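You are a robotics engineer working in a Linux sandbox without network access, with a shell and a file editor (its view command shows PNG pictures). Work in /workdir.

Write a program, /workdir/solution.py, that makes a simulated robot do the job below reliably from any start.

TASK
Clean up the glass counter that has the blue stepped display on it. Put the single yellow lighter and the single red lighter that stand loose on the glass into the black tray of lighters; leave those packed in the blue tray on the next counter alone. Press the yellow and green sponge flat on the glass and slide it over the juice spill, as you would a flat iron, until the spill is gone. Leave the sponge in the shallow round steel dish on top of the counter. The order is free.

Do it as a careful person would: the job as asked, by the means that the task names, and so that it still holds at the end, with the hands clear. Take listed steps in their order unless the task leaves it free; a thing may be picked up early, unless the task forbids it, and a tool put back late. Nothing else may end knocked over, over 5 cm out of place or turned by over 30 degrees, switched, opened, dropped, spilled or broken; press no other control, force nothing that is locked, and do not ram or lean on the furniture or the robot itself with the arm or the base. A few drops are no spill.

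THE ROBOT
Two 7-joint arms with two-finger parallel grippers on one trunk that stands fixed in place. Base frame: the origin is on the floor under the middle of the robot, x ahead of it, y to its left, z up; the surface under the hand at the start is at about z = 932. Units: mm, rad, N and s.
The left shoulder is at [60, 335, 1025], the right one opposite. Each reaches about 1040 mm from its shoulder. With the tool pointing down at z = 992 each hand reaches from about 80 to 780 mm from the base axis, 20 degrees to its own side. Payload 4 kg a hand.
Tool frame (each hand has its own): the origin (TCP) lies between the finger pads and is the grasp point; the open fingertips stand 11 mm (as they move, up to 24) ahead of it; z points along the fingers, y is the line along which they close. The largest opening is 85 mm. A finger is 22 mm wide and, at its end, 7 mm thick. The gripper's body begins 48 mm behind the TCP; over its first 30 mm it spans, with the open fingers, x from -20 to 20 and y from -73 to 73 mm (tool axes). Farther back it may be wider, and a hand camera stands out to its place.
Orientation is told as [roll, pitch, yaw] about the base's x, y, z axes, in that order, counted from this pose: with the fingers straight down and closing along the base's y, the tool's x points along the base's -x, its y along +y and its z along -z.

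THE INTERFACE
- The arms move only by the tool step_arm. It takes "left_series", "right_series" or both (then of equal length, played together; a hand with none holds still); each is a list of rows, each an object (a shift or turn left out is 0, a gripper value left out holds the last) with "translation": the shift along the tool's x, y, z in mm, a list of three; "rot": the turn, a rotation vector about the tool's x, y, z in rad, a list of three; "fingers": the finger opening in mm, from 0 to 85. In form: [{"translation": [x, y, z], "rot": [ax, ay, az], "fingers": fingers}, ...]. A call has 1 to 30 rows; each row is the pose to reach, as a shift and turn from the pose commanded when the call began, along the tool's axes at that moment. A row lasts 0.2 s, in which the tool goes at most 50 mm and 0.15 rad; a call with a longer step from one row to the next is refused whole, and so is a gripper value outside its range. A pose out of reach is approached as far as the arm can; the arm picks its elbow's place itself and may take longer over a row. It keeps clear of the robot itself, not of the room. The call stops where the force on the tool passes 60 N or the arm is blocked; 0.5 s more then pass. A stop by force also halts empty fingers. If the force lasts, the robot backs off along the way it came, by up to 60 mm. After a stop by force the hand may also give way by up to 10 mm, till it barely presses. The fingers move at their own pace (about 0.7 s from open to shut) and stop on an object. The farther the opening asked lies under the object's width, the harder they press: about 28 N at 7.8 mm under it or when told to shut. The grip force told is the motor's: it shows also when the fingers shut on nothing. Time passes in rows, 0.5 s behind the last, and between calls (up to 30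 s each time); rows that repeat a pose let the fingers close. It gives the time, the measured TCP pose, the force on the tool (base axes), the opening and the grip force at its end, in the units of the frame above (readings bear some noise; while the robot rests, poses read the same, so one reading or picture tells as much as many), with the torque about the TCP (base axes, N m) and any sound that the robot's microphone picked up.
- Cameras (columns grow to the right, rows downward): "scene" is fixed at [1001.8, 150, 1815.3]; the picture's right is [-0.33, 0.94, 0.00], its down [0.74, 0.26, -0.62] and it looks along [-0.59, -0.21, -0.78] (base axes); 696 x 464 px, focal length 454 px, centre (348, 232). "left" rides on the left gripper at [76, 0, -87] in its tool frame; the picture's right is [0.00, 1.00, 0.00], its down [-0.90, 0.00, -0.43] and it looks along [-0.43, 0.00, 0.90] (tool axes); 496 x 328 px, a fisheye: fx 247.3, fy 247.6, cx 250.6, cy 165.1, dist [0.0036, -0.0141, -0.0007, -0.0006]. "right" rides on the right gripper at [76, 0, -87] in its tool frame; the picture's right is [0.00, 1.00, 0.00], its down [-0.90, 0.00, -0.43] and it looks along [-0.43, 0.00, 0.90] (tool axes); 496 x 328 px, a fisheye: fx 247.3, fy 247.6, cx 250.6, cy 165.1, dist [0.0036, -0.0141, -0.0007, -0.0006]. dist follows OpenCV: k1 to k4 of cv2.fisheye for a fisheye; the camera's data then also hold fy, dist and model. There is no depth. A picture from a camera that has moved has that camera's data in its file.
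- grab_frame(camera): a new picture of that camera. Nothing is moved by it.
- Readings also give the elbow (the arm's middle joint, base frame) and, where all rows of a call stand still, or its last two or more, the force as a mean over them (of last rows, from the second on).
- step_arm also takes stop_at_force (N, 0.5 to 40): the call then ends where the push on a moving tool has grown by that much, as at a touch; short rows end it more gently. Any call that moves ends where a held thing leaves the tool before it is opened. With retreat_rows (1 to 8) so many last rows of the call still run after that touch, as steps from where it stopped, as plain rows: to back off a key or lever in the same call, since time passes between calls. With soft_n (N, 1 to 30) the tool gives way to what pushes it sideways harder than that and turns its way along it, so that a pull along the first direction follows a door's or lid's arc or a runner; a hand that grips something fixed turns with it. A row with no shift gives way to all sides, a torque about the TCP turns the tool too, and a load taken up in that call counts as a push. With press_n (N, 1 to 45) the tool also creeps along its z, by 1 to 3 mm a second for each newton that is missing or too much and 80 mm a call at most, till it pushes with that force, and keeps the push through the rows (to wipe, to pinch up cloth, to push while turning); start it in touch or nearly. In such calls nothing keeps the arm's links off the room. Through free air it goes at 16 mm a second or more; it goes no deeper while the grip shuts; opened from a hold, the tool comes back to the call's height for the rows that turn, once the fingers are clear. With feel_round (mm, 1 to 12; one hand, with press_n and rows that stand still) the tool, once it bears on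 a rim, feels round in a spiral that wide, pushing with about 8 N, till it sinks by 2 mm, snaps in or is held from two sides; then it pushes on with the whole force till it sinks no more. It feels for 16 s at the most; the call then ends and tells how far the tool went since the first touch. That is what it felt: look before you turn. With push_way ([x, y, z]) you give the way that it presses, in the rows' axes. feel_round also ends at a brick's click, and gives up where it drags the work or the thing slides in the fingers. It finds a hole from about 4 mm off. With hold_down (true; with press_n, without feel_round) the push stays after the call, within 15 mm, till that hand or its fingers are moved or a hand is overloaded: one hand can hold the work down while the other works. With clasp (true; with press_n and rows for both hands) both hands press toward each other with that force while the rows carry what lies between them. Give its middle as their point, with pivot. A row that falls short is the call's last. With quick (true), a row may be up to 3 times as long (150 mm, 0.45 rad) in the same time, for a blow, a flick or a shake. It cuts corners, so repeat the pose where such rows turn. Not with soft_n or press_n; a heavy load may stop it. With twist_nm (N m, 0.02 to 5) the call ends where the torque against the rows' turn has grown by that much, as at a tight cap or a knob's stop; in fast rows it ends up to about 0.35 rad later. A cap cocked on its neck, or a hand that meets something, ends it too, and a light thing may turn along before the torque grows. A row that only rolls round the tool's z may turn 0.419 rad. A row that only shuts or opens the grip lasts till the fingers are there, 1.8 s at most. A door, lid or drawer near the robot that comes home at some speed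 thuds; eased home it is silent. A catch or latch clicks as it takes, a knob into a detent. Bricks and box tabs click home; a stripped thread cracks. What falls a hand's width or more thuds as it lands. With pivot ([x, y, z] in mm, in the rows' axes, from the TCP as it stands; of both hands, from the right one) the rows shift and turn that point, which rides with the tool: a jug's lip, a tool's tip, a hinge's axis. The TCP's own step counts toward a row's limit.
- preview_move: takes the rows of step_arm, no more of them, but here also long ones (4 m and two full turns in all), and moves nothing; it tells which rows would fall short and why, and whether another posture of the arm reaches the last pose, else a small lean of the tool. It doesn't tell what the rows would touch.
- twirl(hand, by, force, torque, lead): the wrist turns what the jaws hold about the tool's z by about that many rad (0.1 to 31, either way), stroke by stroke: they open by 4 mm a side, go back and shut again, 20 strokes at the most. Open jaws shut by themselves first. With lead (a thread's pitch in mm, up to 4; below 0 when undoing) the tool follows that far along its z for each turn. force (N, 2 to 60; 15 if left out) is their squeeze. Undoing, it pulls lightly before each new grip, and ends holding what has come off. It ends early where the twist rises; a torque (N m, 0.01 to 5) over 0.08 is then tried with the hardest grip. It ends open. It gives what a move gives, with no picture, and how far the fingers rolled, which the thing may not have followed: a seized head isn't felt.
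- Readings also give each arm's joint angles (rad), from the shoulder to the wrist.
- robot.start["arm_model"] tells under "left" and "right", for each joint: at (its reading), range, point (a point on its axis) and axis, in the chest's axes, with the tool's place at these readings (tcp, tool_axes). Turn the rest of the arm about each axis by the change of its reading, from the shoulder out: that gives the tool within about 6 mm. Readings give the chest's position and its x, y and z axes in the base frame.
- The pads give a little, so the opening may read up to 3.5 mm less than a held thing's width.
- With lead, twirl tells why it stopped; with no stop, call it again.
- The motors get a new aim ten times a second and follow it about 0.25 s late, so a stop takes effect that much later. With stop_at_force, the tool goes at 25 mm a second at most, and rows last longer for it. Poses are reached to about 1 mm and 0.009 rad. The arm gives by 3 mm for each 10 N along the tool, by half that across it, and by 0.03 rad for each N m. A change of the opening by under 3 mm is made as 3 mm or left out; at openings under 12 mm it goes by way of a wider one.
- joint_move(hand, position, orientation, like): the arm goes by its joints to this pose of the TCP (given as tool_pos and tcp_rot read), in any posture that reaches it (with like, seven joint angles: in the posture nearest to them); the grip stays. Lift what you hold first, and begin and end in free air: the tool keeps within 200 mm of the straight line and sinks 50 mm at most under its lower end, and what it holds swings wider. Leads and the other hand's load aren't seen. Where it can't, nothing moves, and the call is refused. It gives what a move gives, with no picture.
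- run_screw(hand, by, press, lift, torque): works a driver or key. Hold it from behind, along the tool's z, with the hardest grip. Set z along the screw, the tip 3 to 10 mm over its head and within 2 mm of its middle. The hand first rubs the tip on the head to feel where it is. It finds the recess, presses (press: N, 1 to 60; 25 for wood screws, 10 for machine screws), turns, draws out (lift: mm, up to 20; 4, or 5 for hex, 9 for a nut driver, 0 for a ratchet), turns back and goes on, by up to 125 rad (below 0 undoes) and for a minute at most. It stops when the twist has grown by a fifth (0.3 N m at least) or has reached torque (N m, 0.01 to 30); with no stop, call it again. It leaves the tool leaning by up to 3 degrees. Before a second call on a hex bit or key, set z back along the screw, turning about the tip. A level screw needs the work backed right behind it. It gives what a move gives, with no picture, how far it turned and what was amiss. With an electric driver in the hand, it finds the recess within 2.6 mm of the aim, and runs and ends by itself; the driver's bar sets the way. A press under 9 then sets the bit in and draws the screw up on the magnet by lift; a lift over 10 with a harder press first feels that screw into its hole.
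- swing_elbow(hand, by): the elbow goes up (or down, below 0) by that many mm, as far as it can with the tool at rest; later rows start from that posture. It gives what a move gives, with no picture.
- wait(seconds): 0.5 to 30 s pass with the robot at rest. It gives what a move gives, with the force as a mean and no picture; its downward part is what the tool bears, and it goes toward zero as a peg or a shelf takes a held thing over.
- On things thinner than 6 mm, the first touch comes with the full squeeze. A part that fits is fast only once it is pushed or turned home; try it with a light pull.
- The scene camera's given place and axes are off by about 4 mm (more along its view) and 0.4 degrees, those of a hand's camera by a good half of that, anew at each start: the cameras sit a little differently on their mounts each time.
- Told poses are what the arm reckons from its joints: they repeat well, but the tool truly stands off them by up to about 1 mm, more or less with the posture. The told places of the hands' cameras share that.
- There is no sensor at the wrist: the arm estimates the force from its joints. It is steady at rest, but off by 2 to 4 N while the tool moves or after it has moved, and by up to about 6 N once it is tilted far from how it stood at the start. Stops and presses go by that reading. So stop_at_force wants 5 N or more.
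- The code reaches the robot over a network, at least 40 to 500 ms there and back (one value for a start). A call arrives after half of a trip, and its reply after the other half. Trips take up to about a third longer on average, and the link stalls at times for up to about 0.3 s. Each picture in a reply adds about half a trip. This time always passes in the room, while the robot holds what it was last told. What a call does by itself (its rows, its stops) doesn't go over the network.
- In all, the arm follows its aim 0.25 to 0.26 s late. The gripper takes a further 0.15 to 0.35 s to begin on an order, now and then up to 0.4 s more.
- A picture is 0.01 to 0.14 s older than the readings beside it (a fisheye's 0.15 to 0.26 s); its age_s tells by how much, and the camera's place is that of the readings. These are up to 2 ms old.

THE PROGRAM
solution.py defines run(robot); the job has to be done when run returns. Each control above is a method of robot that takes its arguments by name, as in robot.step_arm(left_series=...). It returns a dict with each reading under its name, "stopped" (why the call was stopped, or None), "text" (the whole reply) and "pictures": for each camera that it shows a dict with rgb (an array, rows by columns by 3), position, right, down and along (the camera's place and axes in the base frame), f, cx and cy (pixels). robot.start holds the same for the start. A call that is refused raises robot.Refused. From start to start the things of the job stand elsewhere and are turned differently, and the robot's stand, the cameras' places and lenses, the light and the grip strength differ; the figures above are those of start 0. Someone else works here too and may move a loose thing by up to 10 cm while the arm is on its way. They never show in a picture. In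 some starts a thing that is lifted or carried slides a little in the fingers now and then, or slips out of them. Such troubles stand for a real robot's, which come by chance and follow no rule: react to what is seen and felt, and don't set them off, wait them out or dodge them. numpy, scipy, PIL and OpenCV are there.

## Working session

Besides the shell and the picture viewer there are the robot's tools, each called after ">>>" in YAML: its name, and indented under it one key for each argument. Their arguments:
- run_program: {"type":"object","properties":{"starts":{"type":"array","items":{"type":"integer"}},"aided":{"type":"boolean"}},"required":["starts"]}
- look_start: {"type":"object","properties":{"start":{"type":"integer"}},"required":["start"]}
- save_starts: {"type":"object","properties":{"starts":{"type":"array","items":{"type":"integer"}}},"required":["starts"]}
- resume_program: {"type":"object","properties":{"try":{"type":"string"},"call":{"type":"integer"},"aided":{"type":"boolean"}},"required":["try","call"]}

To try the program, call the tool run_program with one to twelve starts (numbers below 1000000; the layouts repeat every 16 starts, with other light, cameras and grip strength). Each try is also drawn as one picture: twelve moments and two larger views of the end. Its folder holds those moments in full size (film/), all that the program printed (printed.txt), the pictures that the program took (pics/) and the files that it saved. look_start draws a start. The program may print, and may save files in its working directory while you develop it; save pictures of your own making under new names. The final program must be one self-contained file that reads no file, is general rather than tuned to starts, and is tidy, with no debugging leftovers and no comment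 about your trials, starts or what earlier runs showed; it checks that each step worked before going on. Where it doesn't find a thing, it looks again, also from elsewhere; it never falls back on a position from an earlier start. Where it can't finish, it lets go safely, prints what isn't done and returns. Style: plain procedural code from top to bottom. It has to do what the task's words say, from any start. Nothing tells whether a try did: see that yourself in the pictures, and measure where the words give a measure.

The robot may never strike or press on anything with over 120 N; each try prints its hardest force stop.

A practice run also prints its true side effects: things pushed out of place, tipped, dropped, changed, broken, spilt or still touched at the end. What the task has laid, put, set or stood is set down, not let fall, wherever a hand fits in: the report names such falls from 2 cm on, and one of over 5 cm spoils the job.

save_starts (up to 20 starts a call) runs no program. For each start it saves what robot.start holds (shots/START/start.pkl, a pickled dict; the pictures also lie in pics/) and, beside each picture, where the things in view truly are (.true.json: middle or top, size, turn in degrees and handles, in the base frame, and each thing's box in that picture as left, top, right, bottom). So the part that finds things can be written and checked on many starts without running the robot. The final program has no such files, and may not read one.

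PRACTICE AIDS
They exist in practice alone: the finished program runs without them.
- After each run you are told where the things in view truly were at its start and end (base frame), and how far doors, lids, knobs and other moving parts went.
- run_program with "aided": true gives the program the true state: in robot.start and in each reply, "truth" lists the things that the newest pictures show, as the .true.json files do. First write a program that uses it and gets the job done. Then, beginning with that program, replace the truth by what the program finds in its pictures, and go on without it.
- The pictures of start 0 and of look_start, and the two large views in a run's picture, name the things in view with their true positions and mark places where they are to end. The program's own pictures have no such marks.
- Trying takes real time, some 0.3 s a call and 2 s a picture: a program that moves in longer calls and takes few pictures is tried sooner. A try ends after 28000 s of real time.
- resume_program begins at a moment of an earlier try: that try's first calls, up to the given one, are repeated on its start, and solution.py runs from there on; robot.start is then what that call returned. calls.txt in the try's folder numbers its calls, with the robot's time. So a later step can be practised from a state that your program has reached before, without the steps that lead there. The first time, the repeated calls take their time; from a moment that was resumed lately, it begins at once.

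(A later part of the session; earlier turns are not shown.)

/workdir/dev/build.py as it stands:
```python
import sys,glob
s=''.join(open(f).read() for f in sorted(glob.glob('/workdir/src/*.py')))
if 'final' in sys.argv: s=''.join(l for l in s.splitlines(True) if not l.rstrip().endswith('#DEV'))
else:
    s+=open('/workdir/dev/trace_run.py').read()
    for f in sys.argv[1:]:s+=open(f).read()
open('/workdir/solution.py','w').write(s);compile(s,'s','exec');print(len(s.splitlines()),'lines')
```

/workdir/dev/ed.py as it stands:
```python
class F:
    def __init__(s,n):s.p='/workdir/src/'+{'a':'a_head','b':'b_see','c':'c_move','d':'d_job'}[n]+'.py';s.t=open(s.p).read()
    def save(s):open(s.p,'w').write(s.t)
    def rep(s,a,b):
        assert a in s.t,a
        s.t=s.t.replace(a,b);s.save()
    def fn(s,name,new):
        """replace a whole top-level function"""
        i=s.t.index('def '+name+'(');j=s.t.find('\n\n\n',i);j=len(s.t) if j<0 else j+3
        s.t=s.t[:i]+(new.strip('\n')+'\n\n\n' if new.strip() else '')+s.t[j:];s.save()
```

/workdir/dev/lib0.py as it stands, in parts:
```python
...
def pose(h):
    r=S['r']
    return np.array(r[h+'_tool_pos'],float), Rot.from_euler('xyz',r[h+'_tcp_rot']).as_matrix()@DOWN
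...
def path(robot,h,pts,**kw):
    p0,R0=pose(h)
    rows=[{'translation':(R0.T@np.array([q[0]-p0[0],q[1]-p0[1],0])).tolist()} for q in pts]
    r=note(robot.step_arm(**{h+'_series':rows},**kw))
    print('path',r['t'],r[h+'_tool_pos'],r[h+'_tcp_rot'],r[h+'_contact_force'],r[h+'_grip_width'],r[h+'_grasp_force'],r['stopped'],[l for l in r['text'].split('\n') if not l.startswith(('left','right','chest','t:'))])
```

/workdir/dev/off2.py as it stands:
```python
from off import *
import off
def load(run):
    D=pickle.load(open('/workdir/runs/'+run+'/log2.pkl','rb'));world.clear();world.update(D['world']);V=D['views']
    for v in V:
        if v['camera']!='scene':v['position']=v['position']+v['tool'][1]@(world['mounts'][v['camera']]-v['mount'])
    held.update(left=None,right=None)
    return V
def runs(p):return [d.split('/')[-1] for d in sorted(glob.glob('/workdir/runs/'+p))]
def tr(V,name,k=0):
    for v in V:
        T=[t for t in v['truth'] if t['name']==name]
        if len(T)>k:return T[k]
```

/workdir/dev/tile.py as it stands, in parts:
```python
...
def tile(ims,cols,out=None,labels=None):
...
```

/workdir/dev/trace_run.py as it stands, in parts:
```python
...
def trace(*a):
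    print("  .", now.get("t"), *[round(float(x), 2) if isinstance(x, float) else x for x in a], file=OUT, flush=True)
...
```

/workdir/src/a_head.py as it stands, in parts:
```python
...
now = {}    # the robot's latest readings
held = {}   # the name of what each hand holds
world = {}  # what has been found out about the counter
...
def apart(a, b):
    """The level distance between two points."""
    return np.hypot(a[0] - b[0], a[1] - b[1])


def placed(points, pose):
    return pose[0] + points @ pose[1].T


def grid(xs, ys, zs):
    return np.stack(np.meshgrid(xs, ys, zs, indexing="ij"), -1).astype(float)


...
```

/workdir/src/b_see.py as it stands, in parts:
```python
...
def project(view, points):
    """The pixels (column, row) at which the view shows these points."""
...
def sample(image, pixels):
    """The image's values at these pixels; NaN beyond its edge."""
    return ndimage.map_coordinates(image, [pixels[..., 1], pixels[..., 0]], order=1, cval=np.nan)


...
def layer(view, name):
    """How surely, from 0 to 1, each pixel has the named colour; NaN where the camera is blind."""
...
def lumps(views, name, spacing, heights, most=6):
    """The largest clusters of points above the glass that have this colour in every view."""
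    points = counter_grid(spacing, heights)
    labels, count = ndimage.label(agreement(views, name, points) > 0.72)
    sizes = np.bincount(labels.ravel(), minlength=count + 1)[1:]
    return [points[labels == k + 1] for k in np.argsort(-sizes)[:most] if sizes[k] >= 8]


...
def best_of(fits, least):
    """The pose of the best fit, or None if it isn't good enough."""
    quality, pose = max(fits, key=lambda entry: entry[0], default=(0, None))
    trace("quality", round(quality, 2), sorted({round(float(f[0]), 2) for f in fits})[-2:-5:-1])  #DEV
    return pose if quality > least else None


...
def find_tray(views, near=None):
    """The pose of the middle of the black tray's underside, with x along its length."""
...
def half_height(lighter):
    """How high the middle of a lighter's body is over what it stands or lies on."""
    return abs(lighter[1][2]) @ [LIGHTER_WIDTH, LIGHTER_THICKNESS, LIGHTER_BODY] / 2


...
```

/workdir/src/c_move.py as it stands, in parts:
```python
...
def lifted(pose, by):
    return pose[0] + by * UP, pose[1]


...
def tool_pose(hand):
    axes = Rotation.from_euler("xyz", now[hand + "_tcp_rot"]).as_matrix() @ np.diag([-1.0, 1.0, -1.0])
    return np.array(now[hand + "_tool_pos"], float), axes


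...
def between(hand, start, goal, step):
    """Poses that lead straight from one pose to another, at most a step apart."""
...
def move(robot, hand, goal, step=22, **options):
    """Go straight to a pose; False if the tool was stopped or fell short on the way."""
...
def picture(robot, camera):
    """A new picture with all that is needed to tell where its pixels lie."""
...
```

```bash
cd /workdir && cat > /tmp/e.py <<'E'
import sys;sys.path.insert(0,'/workdir/dev')
from ed import F
a,b,c,d=F('a'),F('b'),F('c'),F('d')
b.rep('''def find_lighter(views, colour):''','''def could_be_lighter(lump):
    """Whether a lump is small, on the tray's part of the counter and no part of the sponge or of tall goods."""
    centre, tall = lump.mean(0), world["goods"][world["goods"][:, 2] > world["glass"] + 110]
    return (np.ptp(lump, axis=0).max() <= 100 and apart(centre, world["tray"][0]) < 600
            and np.all(apart(tall.T, centre) > 15)
            and (world["sponge"] is None or apart(centre, world["sponge"][0]) > 75))


def find_lighter(views, colour):''')
b.rep('''    tall = world["goods"][world["goods"][:, 2] > world["glass"] + 110]
    fits = []
    for lump in lumps(views, colour, 4, np.arange(4, 112, 6), 8):
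        centre = lump.mean(0)
        if np.ptp(lump, axis=0).max() > 100 or np.any(apart(tall.T, centre) < 15):
            continue
''','''    fits = []
    for lump in filter(could_be_lighter, lumps(views, colour, 4, np.arange(4, 112, 6), 12)):
        centre = lump.mean(0)
''')
b.rep('''    return best_of(fits, 0.33)''','''    return best_of([(quality, pose) for quality, pose in fits if pose[0][2] > world["glass"] - 4], 0.33)''')
d.rep('''        if world[colour] is None:
            world[colour] = find_lighter(left''','''        if world[colour] is None and world["tray"] is not None:
            world[colour] = find_lighter(left''')
d.rep('''            world["tray"], lighter = find_tray(views + [picture(robot, "scene")]), find_lighter(views, colour)
            if world["tray"] is None:
                continue
''','''            world["tray"] = find_tray(views + [picture(robot, "scene")])
            if world["tray"] is None:
                continue
            lighter = find_lighter(views, colour)
''')
E
python3 /tmp/e.py; cat > dev/t13.py <<'E'
# close pairs of run 013 with lying lighters
from off2 import *
import re
off.trace=lambda *a:Q.append(a[1:]) if a[0]=='ends' else 0
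for r in runs(sys.argv[1]):
    V=load(r);last=[]
    for l in open('../runs/'+r+'/trace.txt'):
        m=re.search(r' view (\d+) left',l)
        if m:last.append(int(m[1]))
        m=re.search(r'(found|FOUND NO) (yellow|red)',l)
        if m:
            vs=[V[i] for i in last];last=[]
            if len(vs) not in(1,2) or 'z [0. 0. 1.]' in l:continue
            Q=[];f=off.find_lighter(vs,m[2])
            if f is None:print(r,l.split()[1],None);continue
            t=min([t for v in vs for t in v['truth'] if t['name']=='lighter'],key=lambda t:apart(t['centre'],f[0]))
            print(r[4:],l.split()[1],m[2],np.ptp(t['foot_top_z']),round(2*half_height(f)),f[0]+8.5*f[1][:,2]-t['centre'],[(q[0],round(float(q[1]),2),q[2]) for q in Q])
E
cd dev; python3 t13.py '013*'
```

```text
start0 140.6 yellow 12.0 12 [-3.5  1.4  5.2] [(0, 0.58, [0, 24]), (90, 0.58, [6, 43])]
start0 349.5 red 12.0 12 [-2.5  2.   0.8] [(0, 0.4, [11, 25]), (90, 0.81, [83, 35])]
start0 403.2 red 12.0 12 [-2.6  2.2  1.2] [(0, 0.39, [-3, 26]), (90, 0.81, [105, 47])]
start0 533.2 red 24.0 24 [ 0.4  3.1 -0.6] [(0, 0.77, [40, 8]), (90, 0.39, [38, -9])]
start0 587.6 red 24.0 24 [-2.5  1.8  0.8] [(0, 0.79, [70, 25]), (90, 0.4, [78, 42])]
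start0 640.9 red 24.0 24 [-1.6  2.4 -0.1] [(0, 0.8, [78, 11]), (90, 0.41, [99, 53])]
start0 769.2 red 12.0 12 [-2.9 -0.6  0.4] [(0, 0.44, [0, -3]), (90, 0.65, [1, 139])]
start0 829.5 red 12.0 12 [0.2 1.5 2. ] [(0, 0.48, [3, 56]), (90, 0.7, [3, 109])]
start0 897.9 red 12.0 12 [-2.7  1.5  3.4] [(0, 0.48, [109, 6]), (90, 0.8, [148, 3])]
start1 220.9 red 12.0 12 [-3.2  1.5  1.9] [(0, 0.41, [2, -2]), (90, 0.83, [99, 17])]
start1 268.9 red 12.0 12 [-7.3  2.1  7.1] [(0, 0.53, [0, 74]), (90, 0.67, [-1, 36])]
start1 284.3 red 12.0 12 [ 0.1  1.2 -0.1] [(0, 0.49, [142, 4]), (90, 0.7, [76, 43])]
start1 329.6 red 12.0 12 [-0.2  0.6 -0.2] [(0, 0.47, [21, -3]), (90, 0.79, [53, -5])]
start1 346.4 red 12.0 12 [-1.9  1.4  2.3] [(0, 0.35, [-65, 27]), (90, 0.85, [159, 20])]
start1 406.5 red 12.0 12 [-3.3  1.4  1.3] [(0, 0.38, [-51, 21]), (90, 0.84, [126, 28])]
start1 461.8 red 12.0 12 [-1.4  1.1  1.1] [(0, 0.42, [-3, 66]), (90, 0.77, [-6, 134])]
start1 520.5 red 12.0 12 [-3.1  0.6  1.8] [(0, 0.48, [71, 2]), (90, 0.85, [123, 17])]
start3 141.9 yellow 12.0 12 [-0.2 -2.4  0.2] [(0, 0.45, [-28, 99]), (90, 0.67, [33, 81])]
start3 175.9 yellow 12.0 12 [-0.7 -0.6  2.4] [(0, 0.44, [33, 76]), (90, 0.67, [9, 85])]
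start3 247.9 yellow 12.0 12 [ 1.4  0.2 -2.8] [(0, 0.41, [-48, 31]), (90, 0.65, [125, 21])]
start3 446.9 red 12.0 12 [-3.6  0.6  4.5] [(0, 0.49, [76, 0]), (90, 0.69, [31, 5])]
start3 501.0 red 12.0 12 [-2.7 -1.   3.8] [(0, 0.49, [78, 1]), (90, 0.81, [105, 5])]
start7 177.7 yellow 12.0 12 [-2.8  0.3  3.9] [(90, 0.69, [37, 7])]
start7 227.0 yellow 12.0 12 [-2.8  0.6  3.9] [(90, 0.7, [80, 4])]
start7 280.5 yellow 12.0 12 [-0.2 -1.1 -1.5] [(0, 0.42, [13, 54]), (90, 0.54, [10, 88]), (90, 0.57, [103, 8]), (90, 0.57, [103, 8])]
start7 321.2 yellow 12.0 12 [-0.3 -0.6 -0.7] [(0, 0.4, [0, 26]), (90, 0.58, [-1, 95]), (0, 0.44, [80, 2]), (90, 0.62, [99, -1]), (0, 0.44, [81, 3]), (90, 0.62, [99, -1])]
start7 376.3 yellow 12.0 12 [-1.6 -0.3  1.4] [(0, 0.45, [71, -19]), (90, 0.62, [132, -11]), (0, 0.45, [144, -6]), (90, 0.62, [132, -11])]
start7 444.0 yellow 12.0 12 [-0.1 -1.5 -0.6] [(0, 0.41, [27, 55]), (90, 0.62, [84, 60])]
start7 658.6 red 12.0 12 [-1.  -0.9  2. ] [(0, 0.39, [2, 5]), (90, 0.65, [-24, 54])]
start7 721.2 red 12.0 12 [-1.5 -1.5 -0.4] [(0, 0.39, [39, 1]), (90, 0.76, [112, 18])]
```

```bash
cd /workdir && cat > dev/x2.py <<'E'

# practice only: let things go in mid carry, to try the recovery
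real_travel, DROPS = travel, {"yellow": [0, 1], "red": [1], "sponge": [1, 0, 0, 0, 0, 0, 1]}
def travel(robot, hand, goal):
    name = held[hand]
    if name and DROPS[name] and apart(goal[0], tool_pose(hand)[0]) > 120 and DROPS[name].pop(0):
        rng = np.random.default_rng(int(abs(goal[0][1]) * 100))
        z = max(goal[0][2], world["glass"] + 120)
        up = lifted(tool_pose(hand), z - tool_pose(hand)[0][2]); move(robot, hand, up)
        poses = between(hand, up, lifted(goal, z - goal[0][2]), 22)[:30]; poses = poses[:max(3, int(len(poses) * rng.uniform(0.45, 0.8 if hand == "left" else 1)))]
        p, R = tool_pose(hand)
        rows = [{"translation": ((q - p) @ R).tolist(), "rot": Rotation.from_matrix(R.T @ Q).as_rotvec().tolist()} for q, Q in poses]
        rows[-3]["fingers"] = 85.0
        now.update(robot.step_arm(**{hand + "_series": rows})); trace("DROPPED", name, tool_pose(hand)[0])
        return False
    return real_travel(robot, hand, goal)
E
python3 dev/build.py dev/x2.py
```

```text
1298 lines
```

>>> run_program:
  starts: [36,46,47,50,56,57]
  aided: true

```text
start 36: the program ran to its end; ended at 674 s after 282 calls; force stops 0; side effects: none; picture: runs/015_start36/film.png
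truly, at the start (base frame, mm): lighter middle [549.0, 163.0, 974.0], turned -42.0 degrees; black lighter tray top [739.0, -73.0, 939.0], turned 77.0 degrees; lighter middle [591.0, 221.0, 974.0], turned -62.0 degrees; sponge middle [307.0, -329.0, 951.0]; used ashtray top [342.0, -179.0, 939.0], turned -173.0 degrees; pouch pack middle [479.0, 550.0, 977.0], turned -92.0 degrees; pouch pack middle [477.0, 492.0, 977.0], turned -92.0 degrees; pouch pack middle [544.0, 547.0, 1062.0], turned -92.0 degrees; used steel ashtray middle [342.0, -179.0, 949.0], turned -173.0 degrees; pouch pack middle [543.0, 489.0, 1062.0], turned -92.0 degrees; pouch pack middle [474.0, 433.0, 977.0], turned -92.0 degrees; pouch pack middle [541.0, 431.0, 1062.0], turned -92.0 degrees; pouch pack middle [611.0, 545.0, 1147.0], turned -92.0 degrees; pouch pack middle [608.0, 487.0, 1147.0], turned -92.0 degrees; rolling paper box middle [554.0, -238.0, 974.0], turned -92.0 degrees; pouch pack middle [607.0, 429.0, 1147.0], turned -92.0 degrees
truly, at the end (base frame, mm): lighter middle [722.0, -19.0, 978.0], turned -13.0 degrees; black lighter tray top [739.0, -73.0, 939.0], turned 77.0 degrees; lighter middle [700.0, -127.0, 978.0], turned -12.0 degrees; sponge middle [337.0, -180.0, 969.0]; used ashtray top [344.0, -180.0, 939.0], turned -174.0 degrees; pouch pack middle [541.0, 431.0, 1062.0], turned -92.0 degrees; used steel ashtray middle [344.0, -180.0, 949.0], turned -174.0 degrees; pouch pack middle [474.0, 433.0, 977.0], turned -92.0 degrees; pouch pack middle [543.0, 489.0, 1062.0], turned -92.0 degrees; pouch pack middle [607.0, 429.0, 1147.0], turned -92.0 degrees; pouch pack middle [477.0, 492.0, 977.0], turned -92.0 degrees; rolling paper box middle [507.0, -436.0,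 948.0], turned -90.0 degrees; pouch pack middle [608.0, 487.0, 1147.0], turned -92.0 degrees; pouch pack middle [544.0, 547.0, 1062.0], turned -92.0 degrees; rolling paper box middle [554.0, -238.0, 974.0], turned -92.0 degrees; pouch pack middle [479.0, 550.0, 977.0], turned -92.0 degrees
Done: put the yellow lighter into the tray
Done: put the red lighter into the tray
Done: wipe the spill away
Done: leave the sponge in the dish
cpu 36 t 673.9 pictures 47

start 46: the program ran to its end; ended at 754 s after 311 calls; force stops 0; side effects: sponge was dropped, not set down; picture: runs/015_start46/film.png
truly, at the start (base frame, mm): lighter middle [603.0, 167.0, 983.0], turned -45.0 degrees; black lighter tray top [801.0, -35.0, 947.0], turned -118.0 degrees; lighter middle [648.0, 223.0, 983.0], turned -65.0 degrees; sponge middle [401.0, -424.0, 959.0]; used ashtray top [377.0, -151.0, 947.0], turned -117.0 degrees; used steel ashtray middle [377.0, -151.0, 958.0], turned -117.0 degrees; rolling paper box middle [588.0, -233.0, 982.0], turned -95.0 degrees; rolling paper box middle [588.0, -233.0, 956.0], turned -98.0 degrees; rolling paper box middle [618.0, -5.0, 982.0], turned -95.0 degrees; rolling paper box middle [618.0, -5.0, 956.0], turned -91.0 degrees; rolling paper box middle [530.0, -429.0, 956.0], turned -93.0 degrees; pouch pack middle [609.0, 435.0, 1070.0], turned -95.0 degrees; pouch pack middle [542.0, 441.0, 985.0], turned -95.0 degrees; pouch pack middle [675.0, 429.0, 1155.0], turned -95.0 degrees
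truly, at the end (base frame, mm): lighter middle [768.0, -41.0, 987.0], turned -27.0 degrees; black lighter tray top [801.0, -35.0, 947.0], turned -118.0 degrees; lighter middle [751.0, -77.0, 987.0], turned -28.0 degrees; sponge middle [345.0, -13.0, 959.0]; used ashtray top [377.0, -151.0, 947.0], turned -117.0 degrees; used steel ashtray middle [377.0, -151.0, 958.0], turned -117.0 degrees; pouch pack middle [542.0, 441.0, 985.0], turned -95.0 degrees; pouch pack middle [609.0, 435.0, 1070.0], turned -95.0 degrees; rolling paper box middle [530.0, -429.0, 956.0], turned -93.0 degrees; pouch pack middle [549.0, 499.0, 985.0], turned -95.0 degrees; pouch pack middle [614.0, 493.0, 1070.0], turned -95.0 degrees; rolling paper box middle [588.0, -233.0, 982.0], turned -95.0 degrees; pouch pack middle [675.0, 429.0, 1155.0], turned -95.0 degrees; rolling paper box middle [588.0, -233.0, 956.0], turned -98.0 degrees; pouch pack middle [553.0, 557.0, 985.0], turned -95.0 degrees; pouch pack middle [618.0, 551.0, 1070.0], turned -95.0 degrees
Done: put the yellow lighter into the tray
Done: put the red lighter into the tray
NOT done: wipe the spill away
NOT done: leave the sponge in the dish
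cpu 52 t 753.4 pictures 66

start 47: the program ran to its end; ended at 783 s after 320 calls; force stops 0; side effects: sponge was dropped, not set down; picture: runs/015_start47/film.png
truly, at the start (base frame, mm): lighter middle [536.0, 136.0, 973.0], turned -47.0 degrees; lighter middle [583.0, 191.0, 973.0], turned -67.0 degrees; sponge middle [339.0, -278.0, 950.0]; used ashtray top [367.0, -99.0, 938.0], turned 106.0 degrees; used steel ashtray middle [367.0, -99.0, 948.0], turned 106.0 degrees; pouch pack middle [550.0, 404.0, 1061.0], turned -97.0 degrees; rolling paper box middle [547.0, -36.0, 973.0], turned -97.0 degrees; pouch pack middle [484.0, 412.0, 976.0], turned -97.0 degrees; rolling paper box middle [547.0, -36.0, 947.0], turned -92.0 degrees; rolling paper box middle [510.0, -264.0, 973.0], turned -97.0 degrees; pouch pack middle [557.0, 462.0, 1061.0], turned -96.0 degrees; rolling paper box middle [510.0, -264.0, 947.0], turned -100.0 degrees; lighter middle [705.0, 37.0, 977.0], turned 79.0 degrees; pouch pack middle [492.0, 469.0, 976.0], turned -96.0 degrees; pouch pack middle [622.0, 454.0, 1146.0], turned -97.0 degrees; lighter middle [699.0, 6.0, 977.0], turned 79.0 degrees
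truly, at the end (base frame, mm): lighter middle [675.0, 22.0, 977.0], turned -11.0 degrees; black lighter tray top [690.0, -41.0, 938.0], turned 79.0 degrees; lighter middle [652.0, -98.0, 977.0], turned 170.0 degrees; sponge middle [365.0, -244.0, 950.0]; used ashtray top [367.0, -99.0, 938.0], turned 106.0 degrees; pouch pack middle [484.0, 412.0, 976.0], turned -97.0 degrees; rolling paper box middle [447.0, -458.0, 947.0], turned -95.0 degrees; rolling paper box middle [510.0, -264.0, 973.0], turned -97.0 degrees; rolling paper box middle [510.0, -264.0, 947.0], turned -100.0 degrees; used steel ashtray middle [367.0, -99.0, 948.0], turned 106.0 degrees; blue counter display middle [593.0, 451.0, 1109.0], turned -97.0 degrees; rolling paper box middle [648.0, -461.0, 999.0], turned -95.0 degrees
Done: put the yellow lighter into the tray
Done: put the red lighter into the tray
Done: wipe the spill away
NOT done: leave the sponge in the dish
cpu 46 t 783.0 pictures 70

start 50: the program ran to its end; ended at 570 s after 230 calls; force stops 0; side effects: none; picture: runs/015_start50/film.png
truly, at the start (base frame, mm): lighter middle [564.0, 274.0, 982.0], turned -35.0 degrees; black lighter tray top [790.0, 190.0, 947.0], turned -172.0 degrees; lighter middle [598.0, 337.0, 982.0], turned -55.0 degrees; sponge middle [400.0, -250.0, 959.0]; used ashtray top [401.0, -49.0, 946.0], turned 67.0 degrees; used steel ashtray middle [401.0, -49.0, 957.0], turned 67.0 degrees; rolling paper box middle [619.0, -123.0, 981.0], turned -85.0 degrees; rolling paper box middle [619.0, -123.0, 955.0], turned -88.0 degrees; rolling paper box middle [609.0, 107.0, 981.0], turned -85.0 degrees; pouch pack middle [523.0, 539.0, 1069.0], turned -85.0 degrees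; rolling paper box middle [609.0, 107.0, 955.0], turned -80.0 degrees; pouch pack middle [456.0, 533.0, 984.0], turned -85.0 degrees; pouch pack middle [589.0, 545.0, 1154.0], turned -85.0 degrees; lighter middle [712.0, 179.0, 986.0], turned -172.0 degrees; pouch pack middle [518.0, 597.0, 1069.0], turned -85.0 degrees; pouch pack middle [452.0, 591.0, 984.0], turned -84.0 degrees
truly, at the end (base frame, mm): lighter middle [715.0, 212.0, 986.0], turned 8.0 degrees; lighter middle [722.0, 146.0, 986.0], turned 8.0 degrees; sponge middle [394.0, -50.0, 976.0]; used ashtray top [402.0, -50.0, 946.0], turned 67.0 degrees; pouch pack middle [523.0, 539.0, 1069.0], turned -85.0 degrees; pouch pack middle [456.0, 533.0, 984.0], turned -85.0 degrees; pouch pack middle [452.0, 591.0, 984.0], turned -84.0 degrees; used steel ashtray middle [402.0, -50.0, 957.0], turned 67.0 degrees; rolling paper box middle [597.0, -326.0, 955.0], turned -83.0 degrees; pouch pack middle [446.0, 649.0, 984.0], turned -84.0 degrees; glass taster middle [562.0, -619.0, 1041.0], turned -75.0 degrees; blue counter display middle [555.0, 594.0, 1117.0], turned -85.0 degrees
Done: put the yellow lighter into the tray
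Done: put the red lighter into the tray
Done: wipe the spill away
Done: leave the sponge in the dish
cpu 39 t 569.7 pictures 41

start 56: the program ran to its end; ended at 886 s after 331 calls; force stops 0; side effects: none; picture: runs/015_start56/film.png
truly, at the start (base frame, mm): lighter middle [567.0, 204.0, 984.0], turned -40.0 degrees; black lighter tray top [769.0, 47.0, 948.0], turned 69.0 degrees; lighter middle [607.0, 264.0, 984.0], turned -60.0 degrees; sponge middle [369.0, -365.0, 960.0]; used ashtray top [383.0, -80.0, 948.0], turned -86.0 degrees; used steel ashtray middle [383.0, -80.0, 959.0], turned -86.0 degrees; rolling paper box middle [588.0, -196.0, 983.0], turned -90.0 degrees; rolling paper box middle [598.0, 34.0, 983.0], turned -90.0 degrees; rolling paper box middle [588.0, -196.0, 957.0], turned -93.0 degrees; rolling paper box middle [598.0, 34.0, 957.0], turned -85.0 degrees; pouch pack middle [549.0, 472.0, 1071.0], turned -90.0 degrees; rolling paper box middle [549.0, -396.0, 957.0], turned -88.0 degrees; pouch pack middle [482.0, 472.0, 986.0], turned -90.0 degrees; pouch pack middle [615.0, 472.0, 1156.0], turned -90.0 degrees
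truly, at the end (base frame, mm): lighter middle [729.0, 9.0, 988.0], turned -20.0 degrees; black lighter tray top [770.0, 47.0, 948.0], turned 69.0 degrees; lighter middle [740.0, 47.0, 988.0], turned 160.0 degrees; sponge middle [378.0, -80.0, 978.0]; used ashtray top [385.0, -80.0, 948.0], turned -86.0 degrees; pouch pack middle [549.0, 472.0, 1071.0], turned -90.0 degrees; pouch pack middle [482.0, 472.0, 986.0], turned -90.0 degrees; pouch pack middle [483.0, 530.0, 986.0], turned -89.0 degrees; rolling paper box middle [549.0, -396.0, 957.0], turned -88.0 degrees; used steel ashtray middle [385.0, -80.0, 959.0], turned -86.0 degrees; rolling paper box middle [588.0, -196.0, 983.0], turned -90.0 degrees; blue counter display middle [586.0, 524.0, 1119.0], turned -90.0 degrees; rolling paper box middle [588.0, -196.0, 957.0], turned -93.0 degrees; glass taster middle [488.0, -686.0, 1043.0], turned -80.0 degrees
Done: put the yellow lighter into the tray
Done: put the red lighter into the tray
Done: wipe the spill away
Done: leave the sponge in the dish
cpu 38 t 885.4 pictures 55

start 57: the program ran to its end; ended at 837 s after 349 calls; force stops 0; side effects: none; picture: runs/015_start57/film.png
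truly, at the start (base frame, mm): lighter middle [533.0, 129.0, 978.0], turned -43.0 degrees; black lighter tray top [699.0, -85.0, 942.0], turned 93.0 degrees; lighter middle [576.0, 187.0, 978.0], turned -63.0 degrees; sponge middle [358.0, -282.0, 954.0]; used ashtray top [368.0, -138.0, 942.0], turned -47.0 degrees; used steel ashtray middle [368.0, -138.0, 953.0], turned -47.0 degrees; rolling paper box middle [530.0, -271.0, 977.0], turned -94.0 degrees; rolling paper box middle [530.0, -271.0, 951.0], turned -97.0 degrees; pouch pack middle [531.0, 398.0, 1065.0], turned -93.0 degrees; rolling paper box middle [553.0, -42.0, 977.0], turned -93.0 degrees; pouch pack middle [597.0, 394.0, 1150.0], turned -94.0 degrees; rolling paper box middle [553.0, -42.0, 951.0], turned -89.0 degrees; pouch pack middle [464.0, 401.0, 980.0], turned -93.0 degrees; pouch pack middle [534.0, 456.0, 1065.0], turned -93.0 degrees; pouch pack middle [599.0, 452.0, 1150.0], turned -94.0 degrees; pouch pack middle [469.0, 460.0, 980.0], turned -93.0 degrees
truly, at the end (base frame, mm): lighter middle [671.0, -78.0, 982.0], turned 3.0 degrees; black lighter tray top [699.0, -85.0, 942.0], turned 93.0 degrees; lighter middle [674.0, -119.0, 982.0], turned 3.0 degrees; sponge middle [368.0, -140.0, 972.0]; used ashtray top [375.0, -139.0, 942.0], turned -46.0 degrees; used steel ashtray middle [375.0, -139.0, 953.0], turned -46.0 degrees; rolling paper box middle [530.0, -271.0, 977.0], turned -94.0 degrees; rolling paper box middle [479.0, -469.0, 951.0], turned -91.0 degrees; rolling paper box middle [530.0, -271.0, 951.0], turned -97.0 degrees; blue counter display middle [571.0, 448.0, 1113.0], turned -93.0 degrees
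Done: put the yellow lighter into the tray
Done: put the red lighter into the tray
Done: wipe the spill away
Done: leave the sponge in the dish
cpu 47 t 837.4 pictures 68
```

```bash
cd /workdir && for s in 36 46 47 50 56 57; do echo == $s; grep -E "DROPPED sp|TRUE sponge|found sponge|FOUND NO|close look|REFUSED|left the|TRUE dish|faded" runs/015_start$s/trace.txt | sed 's/q \[[^]]*\]//'| cut -c4-140 | head -24; done
```

```text
== 36
 21.5 TRUE sponge [ 307. -329.  951.] -112.28 tilt None 966.0
 21.5 TRUE dish [ 342. -179.  939.] -173.0 tilt None None
 53.6 found sponge [ 307.6 -330.5  950.7] 67 z [0. 0. 1.] ERR [ 0.6 -1.5 -0.3 -0.6]
 446.4 found sponge [ 307.6 -330.5  950.7] 67 z [0. 0. 1.] ERR [ 0.6 -1.5 -0.3 -0.6]
 452.5 close look 0.82 [0.4 3.  0. ]
 466.7 DROPPED sponge [ 401.2   36.3 1055. ]
 473.7 TRUE sponge [393.  29. 951.] -154.01 tilt None 966.0
 484.8 found sponge [395.3  27.  948. ] -154 z [-0.   0.1  1. ] ERR [ 2.3 -2.  -3.   0.1]
 490.1 close look 0.8 [0.1 1.6 0. ]
 619.9 faded 0 1.74 rest []
 647.2 TRUE sponge [ 337. -180.  969.] -179.38 tilt None 998.0
 663.7 found sponge [ 337.8 -180.6  969.4] -179 z [0.3 0.  0.9] ERR [ 0.8 -0.6  0.4  0.3]
== 46
 23.9 TRUE sponge [ 401. -424.  959.] -115.71 tilt None 975.0
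 23.9 TRUE dish [ 377. -151.  947.] -117.0 tilt None None
 65.5 found sponge [ 404.  -425.7  957.8] 64 z [0. 0. 1.] ERR [ 3.  -1.7 -1.2 -0.5]
 496.4 found sponge [ 404.  -425.7  957.8] 64 z [0. 0. 1.] ERR [ 3.  -1.7 -1.2 -0.5]
 502.8 close look 0.85 [-1.2  2.3  0. ]
 518.6 DROPPED sponge [ 399.5 -106.9 1070.8]
 525.3 TRUE sponge [345. -13. 959.] -152.86 tilt None 975.0
 539.6 FOUND NO sponge
 569.2 FOUND NO sponge
 599.6 FOUND NO sponge
 628.1 FOUND NO sponge
 655.7 FOUND NO sponge
 685.6 FOUND NO sponge
 714.9 FOUND NO sponge
 743.2 FOUND NO sponge
== 47
 25.0 TRUE sponge [ 339. -278.  950.] -126.87 tilt None 966.0
 25.0 TRUE dish [367. -99. 938.] 106.0 tilt None None
 66.9 found sponge [ 341.1 -279.4  951.4] 54 z [0. 0. 1.] ERR [ 2.1 -1.4  1.4  0.5]
 338.0 found sponge [ 341.1 -279.4  951.4] 54 z [0. 0. 1.] ERR [ 2.1 -1.4  1.4  0.5]
 343.0 close look 0.79 [-0.9  3.   0. ]
 357.6 DROPPED sponge [ 376.3 -109.6 1055.7]
 365.2 TRUE sponge [ 382. -130.  979.] -133.18 tilt None 995.0
 379.5 found sponge [ 384.4 -131.6  978.1] 47 z [0.  0.1 1. ] ERR [ 2.4 -1.6 -0.9  0.1]
 389.0 close look 0.84 [-0.3  2.8  0. ]
 548.9 faded 0 1.01 rest []
 556.5 DROPPED sponge [ 390.2 -166.2 1065.4]
 562.4 TRUE sponge [ 365. -244.  950.] -14.97 tilt None 966.0
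 576.6 FOUND NO sponge
 605.3 FOUND NO sponge
 633.2 FOUND NO sponge
 660.6 FOUND NO sponge
 689.1 FOUND NO sponge
 718.0 FOUND NO sponge
 745.6 FOUND NO sponge
 773.4 FOUND NO sponge
== 50
 20.9 TRUE sponge [ 400. -250.  959.] -10.3 tilt None 974.0
 20.9 TRUE dish [401. -49. 946.] 67.0 tilt None None
 56.4 found sponge [ 400.3 -251.6  959.2] 169 z [0. 0. 1.] ERR [ 0.3 -1.6  0.2 -0.4]
 324.5 found sponge [ 400.3 -251.6  959.2] 169 z [0. 0. 1.] ERR [ 0.3 -1.6  0.2 -0.4]
 328.5 close look 0.8 [0.1 1.2 0. ]
 344.5 DROPPED sponge [ 448.2   91.5 1063.6]
 353.3 TRUE sponge [466.  97. 959.] -167.68 tilt None 974.0
 365.2 found sponge [468.1  94.  956.2] -168 z [0.  0.1 1. ] ERR [ 2.1 -3.  -2.8 -0.8]
 371.7 close look 0.79 [-0.7  2.2  0. ]
 521.5 faded 7 2.74 rest [143]
 548.5 TRUE sponge [394. -50. 976.] -1.23 tilt None 1006.0
 561.0 found sponge [394.7 -51.3 977.4] 179 z [0.3 0.  0.9] ERR [ 0.7 -1.3  1.4 -0.1]
== 56
 23.9 TRUE sponge [ 369. -365.  960.] -52.24 tilt None 976.0
 23.9 TRUE dish [383. -80. 948.] -86.0 tilt None None
 65.8 found sponge [ 369.8 -366.1  960.4] 128 z [0. 0. 1.] ERR [ 0.8 -1.1  0.4 -0. ]
 343.3 L [ 549.7  203.3 1044.4] err [ 9.9 11.6  0.2] 656 F [-0.9, 3.8, -1.0] w 0.0 19.0   stopped in row 19 (left hand): the held thing l
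 570.4 found sponge [ 369.8 -366.1  960.4] 128 z [0. 0. 1.] ERR [ 0.8 -1.1  0.4 -0. ]
 575.4 close look 0.82 [ 0.2 -0.   0. ]
 591.8 DROPPED sponge [ 441.5   35.1 1065.6]
 600.0 TRUE sponge [422.  20. 960.] -170.43 tilt None 976.0
 614.4 found sponge [422.2  19.  957.4] -170 z [0. 0. 1.] ERR [ 0.2 -1.  -2.6  0.9]
 621.9 close look 0.77 [-0.3  1.3  0. ]
 781.2 faded 0 0.99 rest []
 789.0 DROPPED sponge [ 402.6 -169.8 1075.5]
 794.7 TRUE sponge [ 367. -196.  960.] -56.31 tilt None 976.0
 809.0 found sponge [ 367.7 -196.9  958.6] 124 z [-0. -0.  1.] ERR [ 0.7 -0.9 -1.4  0.3]
 817.0 close look 0.81 [0.7 0.2 0. ]
 860.2 TRUE sponge [378. -80. 978.] 179.38 tilt None 1008.0
 875.3 found sponge [378.1 -80.2 977.5] 180 z [0.4 0.  0.9] ERR [ 0.1 -0.2 -0.5  0.3]
== 57
 23.0 TRUE sponge [ 358. -282.  954.] -137.73 tilt None 970.0
 23.0 TRUE dish [ 368. -138.  942.] -47.0 tilt None None
 60.4 found sponge [ 360.4 -284.1  955.4] 42 z [0. 0. 1.] ERR [ 2.4 -2.1  1.4  0.2]
 183.7 FOUND NO red
 250.1 FOUND NO red
 540.5 found sponge [ 360.4 -284.1  955.4] 42 z [0. 0. 1.] ERR [ 2.4 -2.1  1.4  0.2]
 544.6 close look 0.81 [-0.8  2.2  0. ]
 559.3 DROPPED sponge [ 389.9  -97.6 1059.1]
 566.5 TRUE sponge [ 380. -132.  973.] -168.93 tilt None 1004.0
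 579.5 found sponge [ 382.  -134.1  971.7] -169 z [-0.3 -0.   0.9] ERR [ 2.  -2.1 -1.3  0.2]
 587.6 close look 0.64 [0.1 1.1 0. ]
 649.3 TRUE dish [ 371. -137.  942.] -47.0 tilt None None
 740.0 faded 0 1.38 rest []
 746.5 DROPPED sponge [ 388.7 -162.4 1069.5]
 752.2 TRUE sponge [ 382. -141.  973.] 177.54 tilt None 1003.0
 765.3 found sponge [ 383.7 -142.7  971.3] 179 z [-0.3  0.1  0.9] ERR [ 1.7 -1.7 -1.7  1.2]
 772.4 close look 0.68 [0.4 0.9 0. ]
 785.1 TRUE dish [ 374. -138.  942.] -46.0 tilt None None
 811.4 TRUE sponge [ 368. -140.  972.] 178.15 tilt None 1002.0
 826.3 found sponge [ 369.3 -140.8  972.1] 178 z [0.4 0.  0.9] ERR [ 1.3 -0.8  0.1  0.1]
```

```bash
cd /workdir/dev && grep -B3 "FOUND NO sponge" ../runs/015_start4[67]/trace.txt | grep quality | cut -c1-120|head -12; cat > t14.py <<'E'
from off2 import *
ims=[]
for r,t0,t1 in(('015_start46',525,540),('015_start47',562,577)):
    V=load(r);vs=[v for v in V if t0<=v['t']<=t1]
    print([(len(l),l.mean(0)) for l in lumps(vs,'sponge',6,[20,32,44,56])])
    ims+=[v['rgb'][:,:,::-1] for v in vs[1:3]]
tile(ims,2,'t.png')
E
python3 t14.py
```

```text
../runs/015_start46/trace.txt-  . 539.6 quality 0.36 [0.26]
../runs/015_start46/trace.txt-  . 569.2 quality 0.26 [0.24]
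../runs/015_start46/trace.txt-  . 599.6 quality 0.26 [0.25]
../runs/015_start46/trace.txt-  . 628.1 quality 0.25 [0.24]
../runs/015_start46/trace.txt-  . 655.7 quality 0.26 []
../runs/015_start46/trace.txt-  . 685.6 quality 0.26 []
../runs/015_start46/trace.txt-  . 714.9 quality 0.26 [0.25]
../runs/015_start46/trace.txt-  . 743.2 quality 0.25 [0.24]
../runs/015_start47/trace.txt-  . 576.6 quality 0.35 [0.33]
../runs/015_start47/trace.txt-  . 605.3 quality 0.4 [0.33]
../runs/015_start47/trace.txt-  . 633.2 quality 0.32 []
../runs/015_start47/trace.txt-  . 660.6 quality 0.48 [0.33]
[(1334, array([ 519.7, -430.4,  977.2])), (195, array([449.9,  89.1, 973.2])), (18, array([355.7, -40.7, 961.8])), (14, array([295.3, 454.4, 964.4]))]
[(1484, array([ 444.7, -452. ,  971.1])), (427, array([ 366.8, -244.6,  966.8]))]
```

View /workdir/dev/t.png

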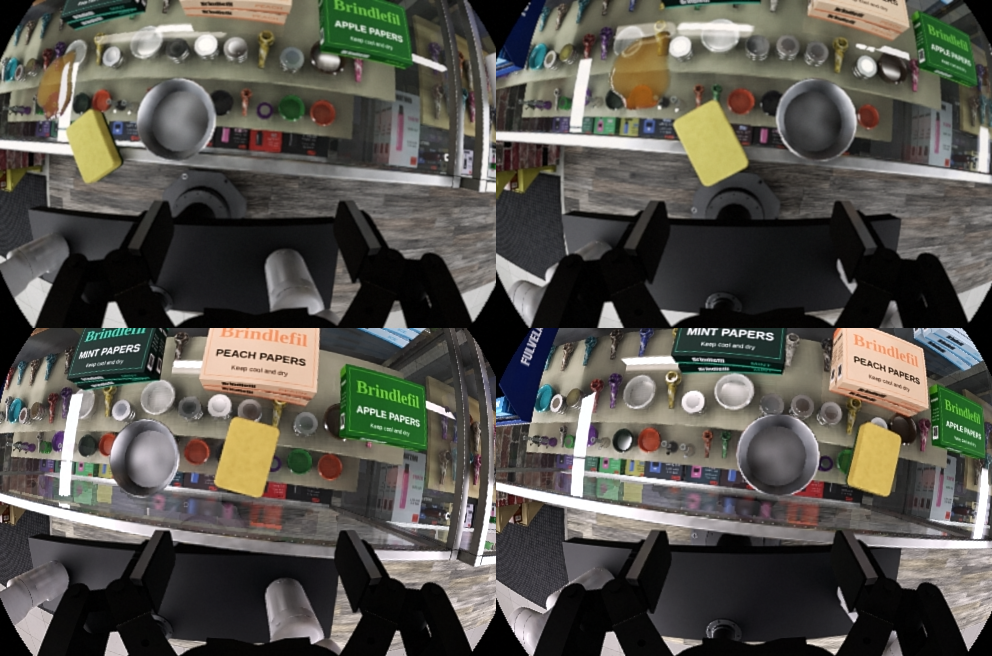

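```bash
cd /workdir/dev && cat > t15.py <<'E'
from off2 import *
np.set_printoptions(precision=2)
for r,t0,t1,p in(('015_start46',525,540,[345,-13,975]),('015_start47',562,577,[365,-244,966])):
    V=load(r);vs=[v for v in V if t0<=v['t']<=t1]
    for v in vs:
        layer(v,'red');u=project(v,np.array([p],float));print(r,np.array([sample(c,u)[0] for c in v['hsv']]))
for r in runs('01[25]*'):
    V=load(r);v=V[4];layer(v,'red');u=project(v,world['spill']);print(r,'juice',[np.nanpercentile(sample(c,u),[50,90]) for c in v['hsv']],end=' ')
    v=V[-1];s=world['sponge']
    if s is not None:
        layer(v,'red');e=np.sign(s[1][:,0]@(v['position']-s[0]));u=project(v,placed(grid([46*e],[-15,0,15],[-8,-3]),s));print('foam side',np.array([np.nanmedian(sample(c,u)) for c in v['hsv']]))
E
python3 t15.py | sed 's/array//g'
```

```text
015_start46 [56.58  0.43  1.81]
015_start46 [56.51  0.44  1.83]
015_start46 [56.59  0.44  1.79]
015_start46 [56.64  0.44  1.73]
015_start47 [48.21  0.53  1.63]
015_start47 [48.39  0.54  1.6 ]
015_start47 [48.32  0.54  1.6 ]
015_start47 [47.44  0.54  1.52]
012_start10 juice [([21.28, 25.75]), ([0.49, 0.54]), ([1.34, 1.44])] foam side [48.14  0.61  1.76]
012_start11 juice [([37.47, 39.59]), ([0.57, 0.64]), ([1.4 , 1.45])] foam side [48.1   0.58  1.64]
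012_start12 juice [([25.65, 29.84]), ([0.49, 0.57]), ([1.2 , 1.34])] foam side [51.54  0.54  1.59]
012_start13 juice [([35.28, 39.55]), ([0.66, 0.76]), ([1.37, 1.52])] foam side [52.19  0.61  1.54]
012_start2 juice [([35.78, 39.02]), ([0.48, 0.55]), ([1.43, 1.53])] foam side [52.9   0.59  1.72]
012_start5 juice [([22.41, 25.28]), ([0.5 , 0.53]), ([1.38, 1.44])] foam side [48.3   0.62  1.82]
012_start8 juice [([30.47, 33.74]), ([0.47, 0.52]), ([1.53, 1.67])] foam side [52.75  0.61  1.82]
012_start9 juice [([21.06, 25.12]), ([0.59, 0.66]), ([1.67, 1.75])] foam side [47.95  0.66  1.8 ]
015_start36 juice [([36.16, 39.  ]), ([0.58, 0.68]), ([1.06, 1.13])] foam side [49.71  0.55  1.65]Traceback (most recent call last):
  File "/workdir/dev/t15.py", line 8, in <module>
    V=load(r);v=V[4];layer(v,'red');u=project(v,world['spill']);print(r,'juice',[np.nanpercentile(sample(c,u),[50,90]) for c in v['hsv']],end=' ')
                                      ~~~~~~~^^^^^^^^^^^^^^^^^^
  File "<string>", line 5, in project
TypeError: unsupported operand type(s) for -: 'NoneType' and 'float'
```

```bash
cd /workdir/dev && for s in 36 46 47 50 56 57; do grep -E "quality|glass" ../runs/015_start$s/trace.txt | head -7 | cut -c9-60 | sed 's/quality//' | tr '\n' '|'; echo; done; cat > t15.py <<'E'
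from off2 import *
np.set_printoptions(precision=2)
V=load('015_start46');P=grid(np.arange(420,470,3),np.arange(60,110,3),[world['glass']])
for v in V[:10]:
    layer(v,'red');u=project(v,P);print(v['camera'],world['gains'][v['camera']],[np.nanpercentile(sample(c,u),[10,50,90]) for c in v['hsv']])
E
python3 t15.py 2>&1| sed 's/array//g'; ls ../shots | tr '\n' ' '; cat data.py col.py
```

```text
  0.72 [0.24]|  0.52 [0.47, 0.45, 0.25]|  0.62 []|  0.67 [0.45, 0.24, 0.23]|  0.53 [0.14, 0.11]|  0.54 [0.16, 0.1]| glass 934.75 mounts {'left': array([ 0.1,  1. , -1.|
  0.76 [0.26]|  0.5 [0.47]|  0.62 []|  0.68 [0.47]|  0.61 [0.12, 0.1, 0.07]|  0.68 [0.28, 0.15]| glass 941.79 mounts {'left': array([ 1.6,  1.9, -2.|
  0.75 [0.3]|  0.71 [0.37]|  0.6 []|  0.67 [0.3, 0.29, 0.28]|  0.53 [0.14, 0.07]|  0.6 [0.13, 0.11]| glass 935.43 mounts {'left': array([ 1. , -1.6, -2.|
  0.78 [0.41]|  0.8 [0.65, 0.28]|  0.67 []|  0.65 [0.33, 0.32, 0.27]|  0.55 [0.18, 0.11]|  0.64 [0.21, 0.16]| glass 943.21 mounts {'left': array([ 2.8, -0.8,  1.|
  0.81 [0.32]|  0.83 [0.56]|  0.6 []|  0.67 [0.4, 0.39, 0.35]|  0.58 [0.14, 0.1]|  0.65 [0.19, 0.09]| glass 944.44 mounts {'left': array([ 5.1,  1.4, -3.|
  0.73 [0.25]|  0.77 [0.39, 0.23]|  0.61 []|  0.65 [0.48, 0.45, 0.43]|  0.5 [0.09, 0.08]|  0.56 [0.13, 0.12]| glass 939.38 mounts {'left': array([ 0. , -0.7, -5.|
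scene [0.97 0.98 1.05] [([27.22, 32.6 , 34.75]), ([0.21, 0.6 , 0.67]), ([1.21, 1.26, 1.55])]
right [0.98 1.   1.02] [([33.16, 39.43, 40.61]), ([0.47, 0.55, 0.58]), ([1.39, 1.47, 1.51])]
right [0.98 1.   1.02] [([23.63, 32.83, 41.13]), ([0.12, 0.53, 0.61]), ([1.36, 1.47, 1.92])]
right [0.98 1.   1.02] [([33.1 , 39.48, 42.69]), ([0.52, 0.61, 0.75]), ([1.34, 1.45, 1.53])]
right [0.98 1.   1.02] [([37.36, 38.81, 42.18]), ([0.55, 0.63, 0.66]), ([1.29, 1.37, 1.48])]
left [0.97 0.97 1.06] [([35.57, 38.46, 40.02]), ([0.61, 0.68, 0.74]), ([1.27, 1.39, 1.44])]
left [0.97 0.97 1.06] [([ 35.93, 157.34, 259.89]), ([0.03, 0.07, 0.67]), ([0.15, 0.7 , 1.23])]
left [0.97 0.97 1.06] [([35.2 , 37.92, 41.1 ]), ([0.66, 0.73, 0.78]), ([1.17, 1.31, 1.37])]
left [0.97 0.97 1.06] [([27.91, 35.54, 62.3 ]), ([0.16, 0.48, 0.71]), ([0.04, 1.63, 1.94])]
left [0.97 0.97 1.06] [([32.36, 35.49, 37.97]), ([0.36, 0.69, 0.78]), ([0.14, 1.5 , 1.56])]
0 1 10 11 12 13 14 15 2 3 4 5 6 7 8 9 import pickle,glob,numpy as np
def logs(pat='runs/008_*'):
    for d in sorted(glob.glob('/workdir/'+pat)):
        yield d.split('/')[-1],pickle.load(open(d+'/log.pkl','rb'))
def truth(L,name,k=0):
    for e in L:
        T=[t for t in e[3] if t['name']==name]
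        if len(T)>k:return T[k]
def glass(L): return truth(L,'lighter')['foot_top_z'][0]
from calib import *
def wb(P):
    a=np.concatenate([p['rgb'][:190:3,60:440:3].reshape(-1,3) for p in P]).astype(float);g=np.ones(3)
    for tol in(.3,.15,.08):
        b=a*g;m=(np.ptp(b,axis=1)<tol*b.max(1))&(a.max(1)<245)&(a.max(1)>50);g=a[m].mean()/a[m].mean(0)
    return g
def stat(p,g,X):
    u=project(p,X).round().astype(int);u=u[(u[:,0]>=0)&(u[:,0]<496)&(u[:,1]>=0)&(u[:,1]<328)]
    if not len(u):return '-'
    im=cv2.GaussianBlur(np.float32(p['rgb']*g),(0,0),.7);h=cv2.cvtColor(im,cv2.COLOR_RGB2HSV)[u[:,1],u[:,0]];h[:,0]=(h[:,0]+60)%360-60
    return '%3d %.2f %3d'%tuple(np.median(h,0))
for n,L in logs():
    F=fixed(L);G=glass(L);W={c:wb([e[2] for e in L if e[1]==c and e[0]=='survey']) for c in('left','right')}
    g=lambda tag,k=0:[e[2] for e in F if e[0]==tag][k]
    col=lambda t,d=20:np.array(t['centre'])+np.linspace([0,0,-d],[0,0,d*.3],20)
    T=truth(L,'black lighter tray');Y=truth(L,'lighter');Rd=truth(L,'lighter',1);S=truth(L,'sponge');D=truth(L,'blue counter display')
    rnd=np.random.uniform(-1,1,(99,3))
    print(n[-2:],W['left'].round(2),'Y',stat(g('lighter'),W['left'],col(Y)),'|',stat(g('lighter',1),W['left'],col(Y)),'R',stat(g('lighter',2),W['left'],col(Rd)),'|',stat(g('lighter',3),W['left'],col(Rd)),'Sp',stat(g('sponge'),W['right'],S['centre']+rnd*[20,20,0]+[0,0,16]),'T',stat(g('tray'),W['left'],T['top']+rnd*[40,40,0]+[0,0,25]),'J',stat(g('spill'),W['right'],Y['centre']+rnd*[25,25,0]+[-150,-80,-40]),'D',stat(g('survey',1),W['left'],Rd['centre']+rnd*[30,0,30]+[0,170,30]),'med',np.median(g('tray')['rgb'][:190].max(2)))
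```

>>> save_starts:
  starts: [100,101,102,103,104,105,106,107,108,109,110,111,112,113,114,115,116,117,118,119]

```text
shots/100: start.pkl, pics/000_scene.true.json, pics/000_right.true.json, pics/000_left.true.json
shots/101: start.pkl, pics/000_scene.true.json, pics/000_right.true.json, pics/000_left.true.json
shots/102: start.pkl, pics/000_scene.true.json, pics/000_right.true.json, pics/000_left.true.json
shots/103: start.pkl, pics/000_scene.true.json, pics/000_right.true.json, pics/000_left.true.json
shots/104: start.pkl, pics/000_scene.true.json, pics/000_right.true.json, pics/000_left.true.json
shots/105: start.pkl, pics/000_scene.true.json, pics/000_right.true.json, pics/000_left.true.json
shots/106: start.pkl, pics/000_scene.true.json, pics/000_right.true.json, pics/000_left.true.json
shots/107: start.pkl, pics/000_scene.true.json, pics/000_right.true.json, pics/000_left.true.json
shots/108: start.pkl, pics/000_scene.true.json, pics/000_right.true.json, pics/000_left.true.json
shots/109: start.pkl, pics/000_scene.true.json, pics/000_right.true.json, pics/000_left.true.json
shots/110: start.pkl, pics/000_scene.true.json, pics/000_right.true.json, pics/000_left.true.json
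shots/111: start.pkl, pics/000_scene.true.json, pics/000_right.true.json, pics/000_left.true.json
shots/112: start.pkl, pics/000_scene.true.json, pics/000_right.true.json, pics/000_left.true.json
shots/113: start.pkl, pics/000_scene.true.json, pics/000_right.true.json, pics/000_left.true.json
shots/114: start.pkl, pics/000_scene.true.json, pics/000_right.true.json, pics/000_left.true.json
shots/115: start.pkl, pics/000_scene.true.json, pics/000_right.true.json, pics/000_left.true.json
shots/116: start.pkl, pics/000_scene.true.json, pics/000_right.true.json, pics/000_left.true.json
shots/117: start.pkl, pics/000_scene.true.json, pics/000_right.true.json, pics/000_left.true.json
shots/118: start.pkl, pics/000_scene.true.json, pics/000_right.true.json, pics/000_left.true.json
shots/119: start.pkl, pics/000_scene.true.json, pics/000_right.true.json, pics/000_left.true.json
```

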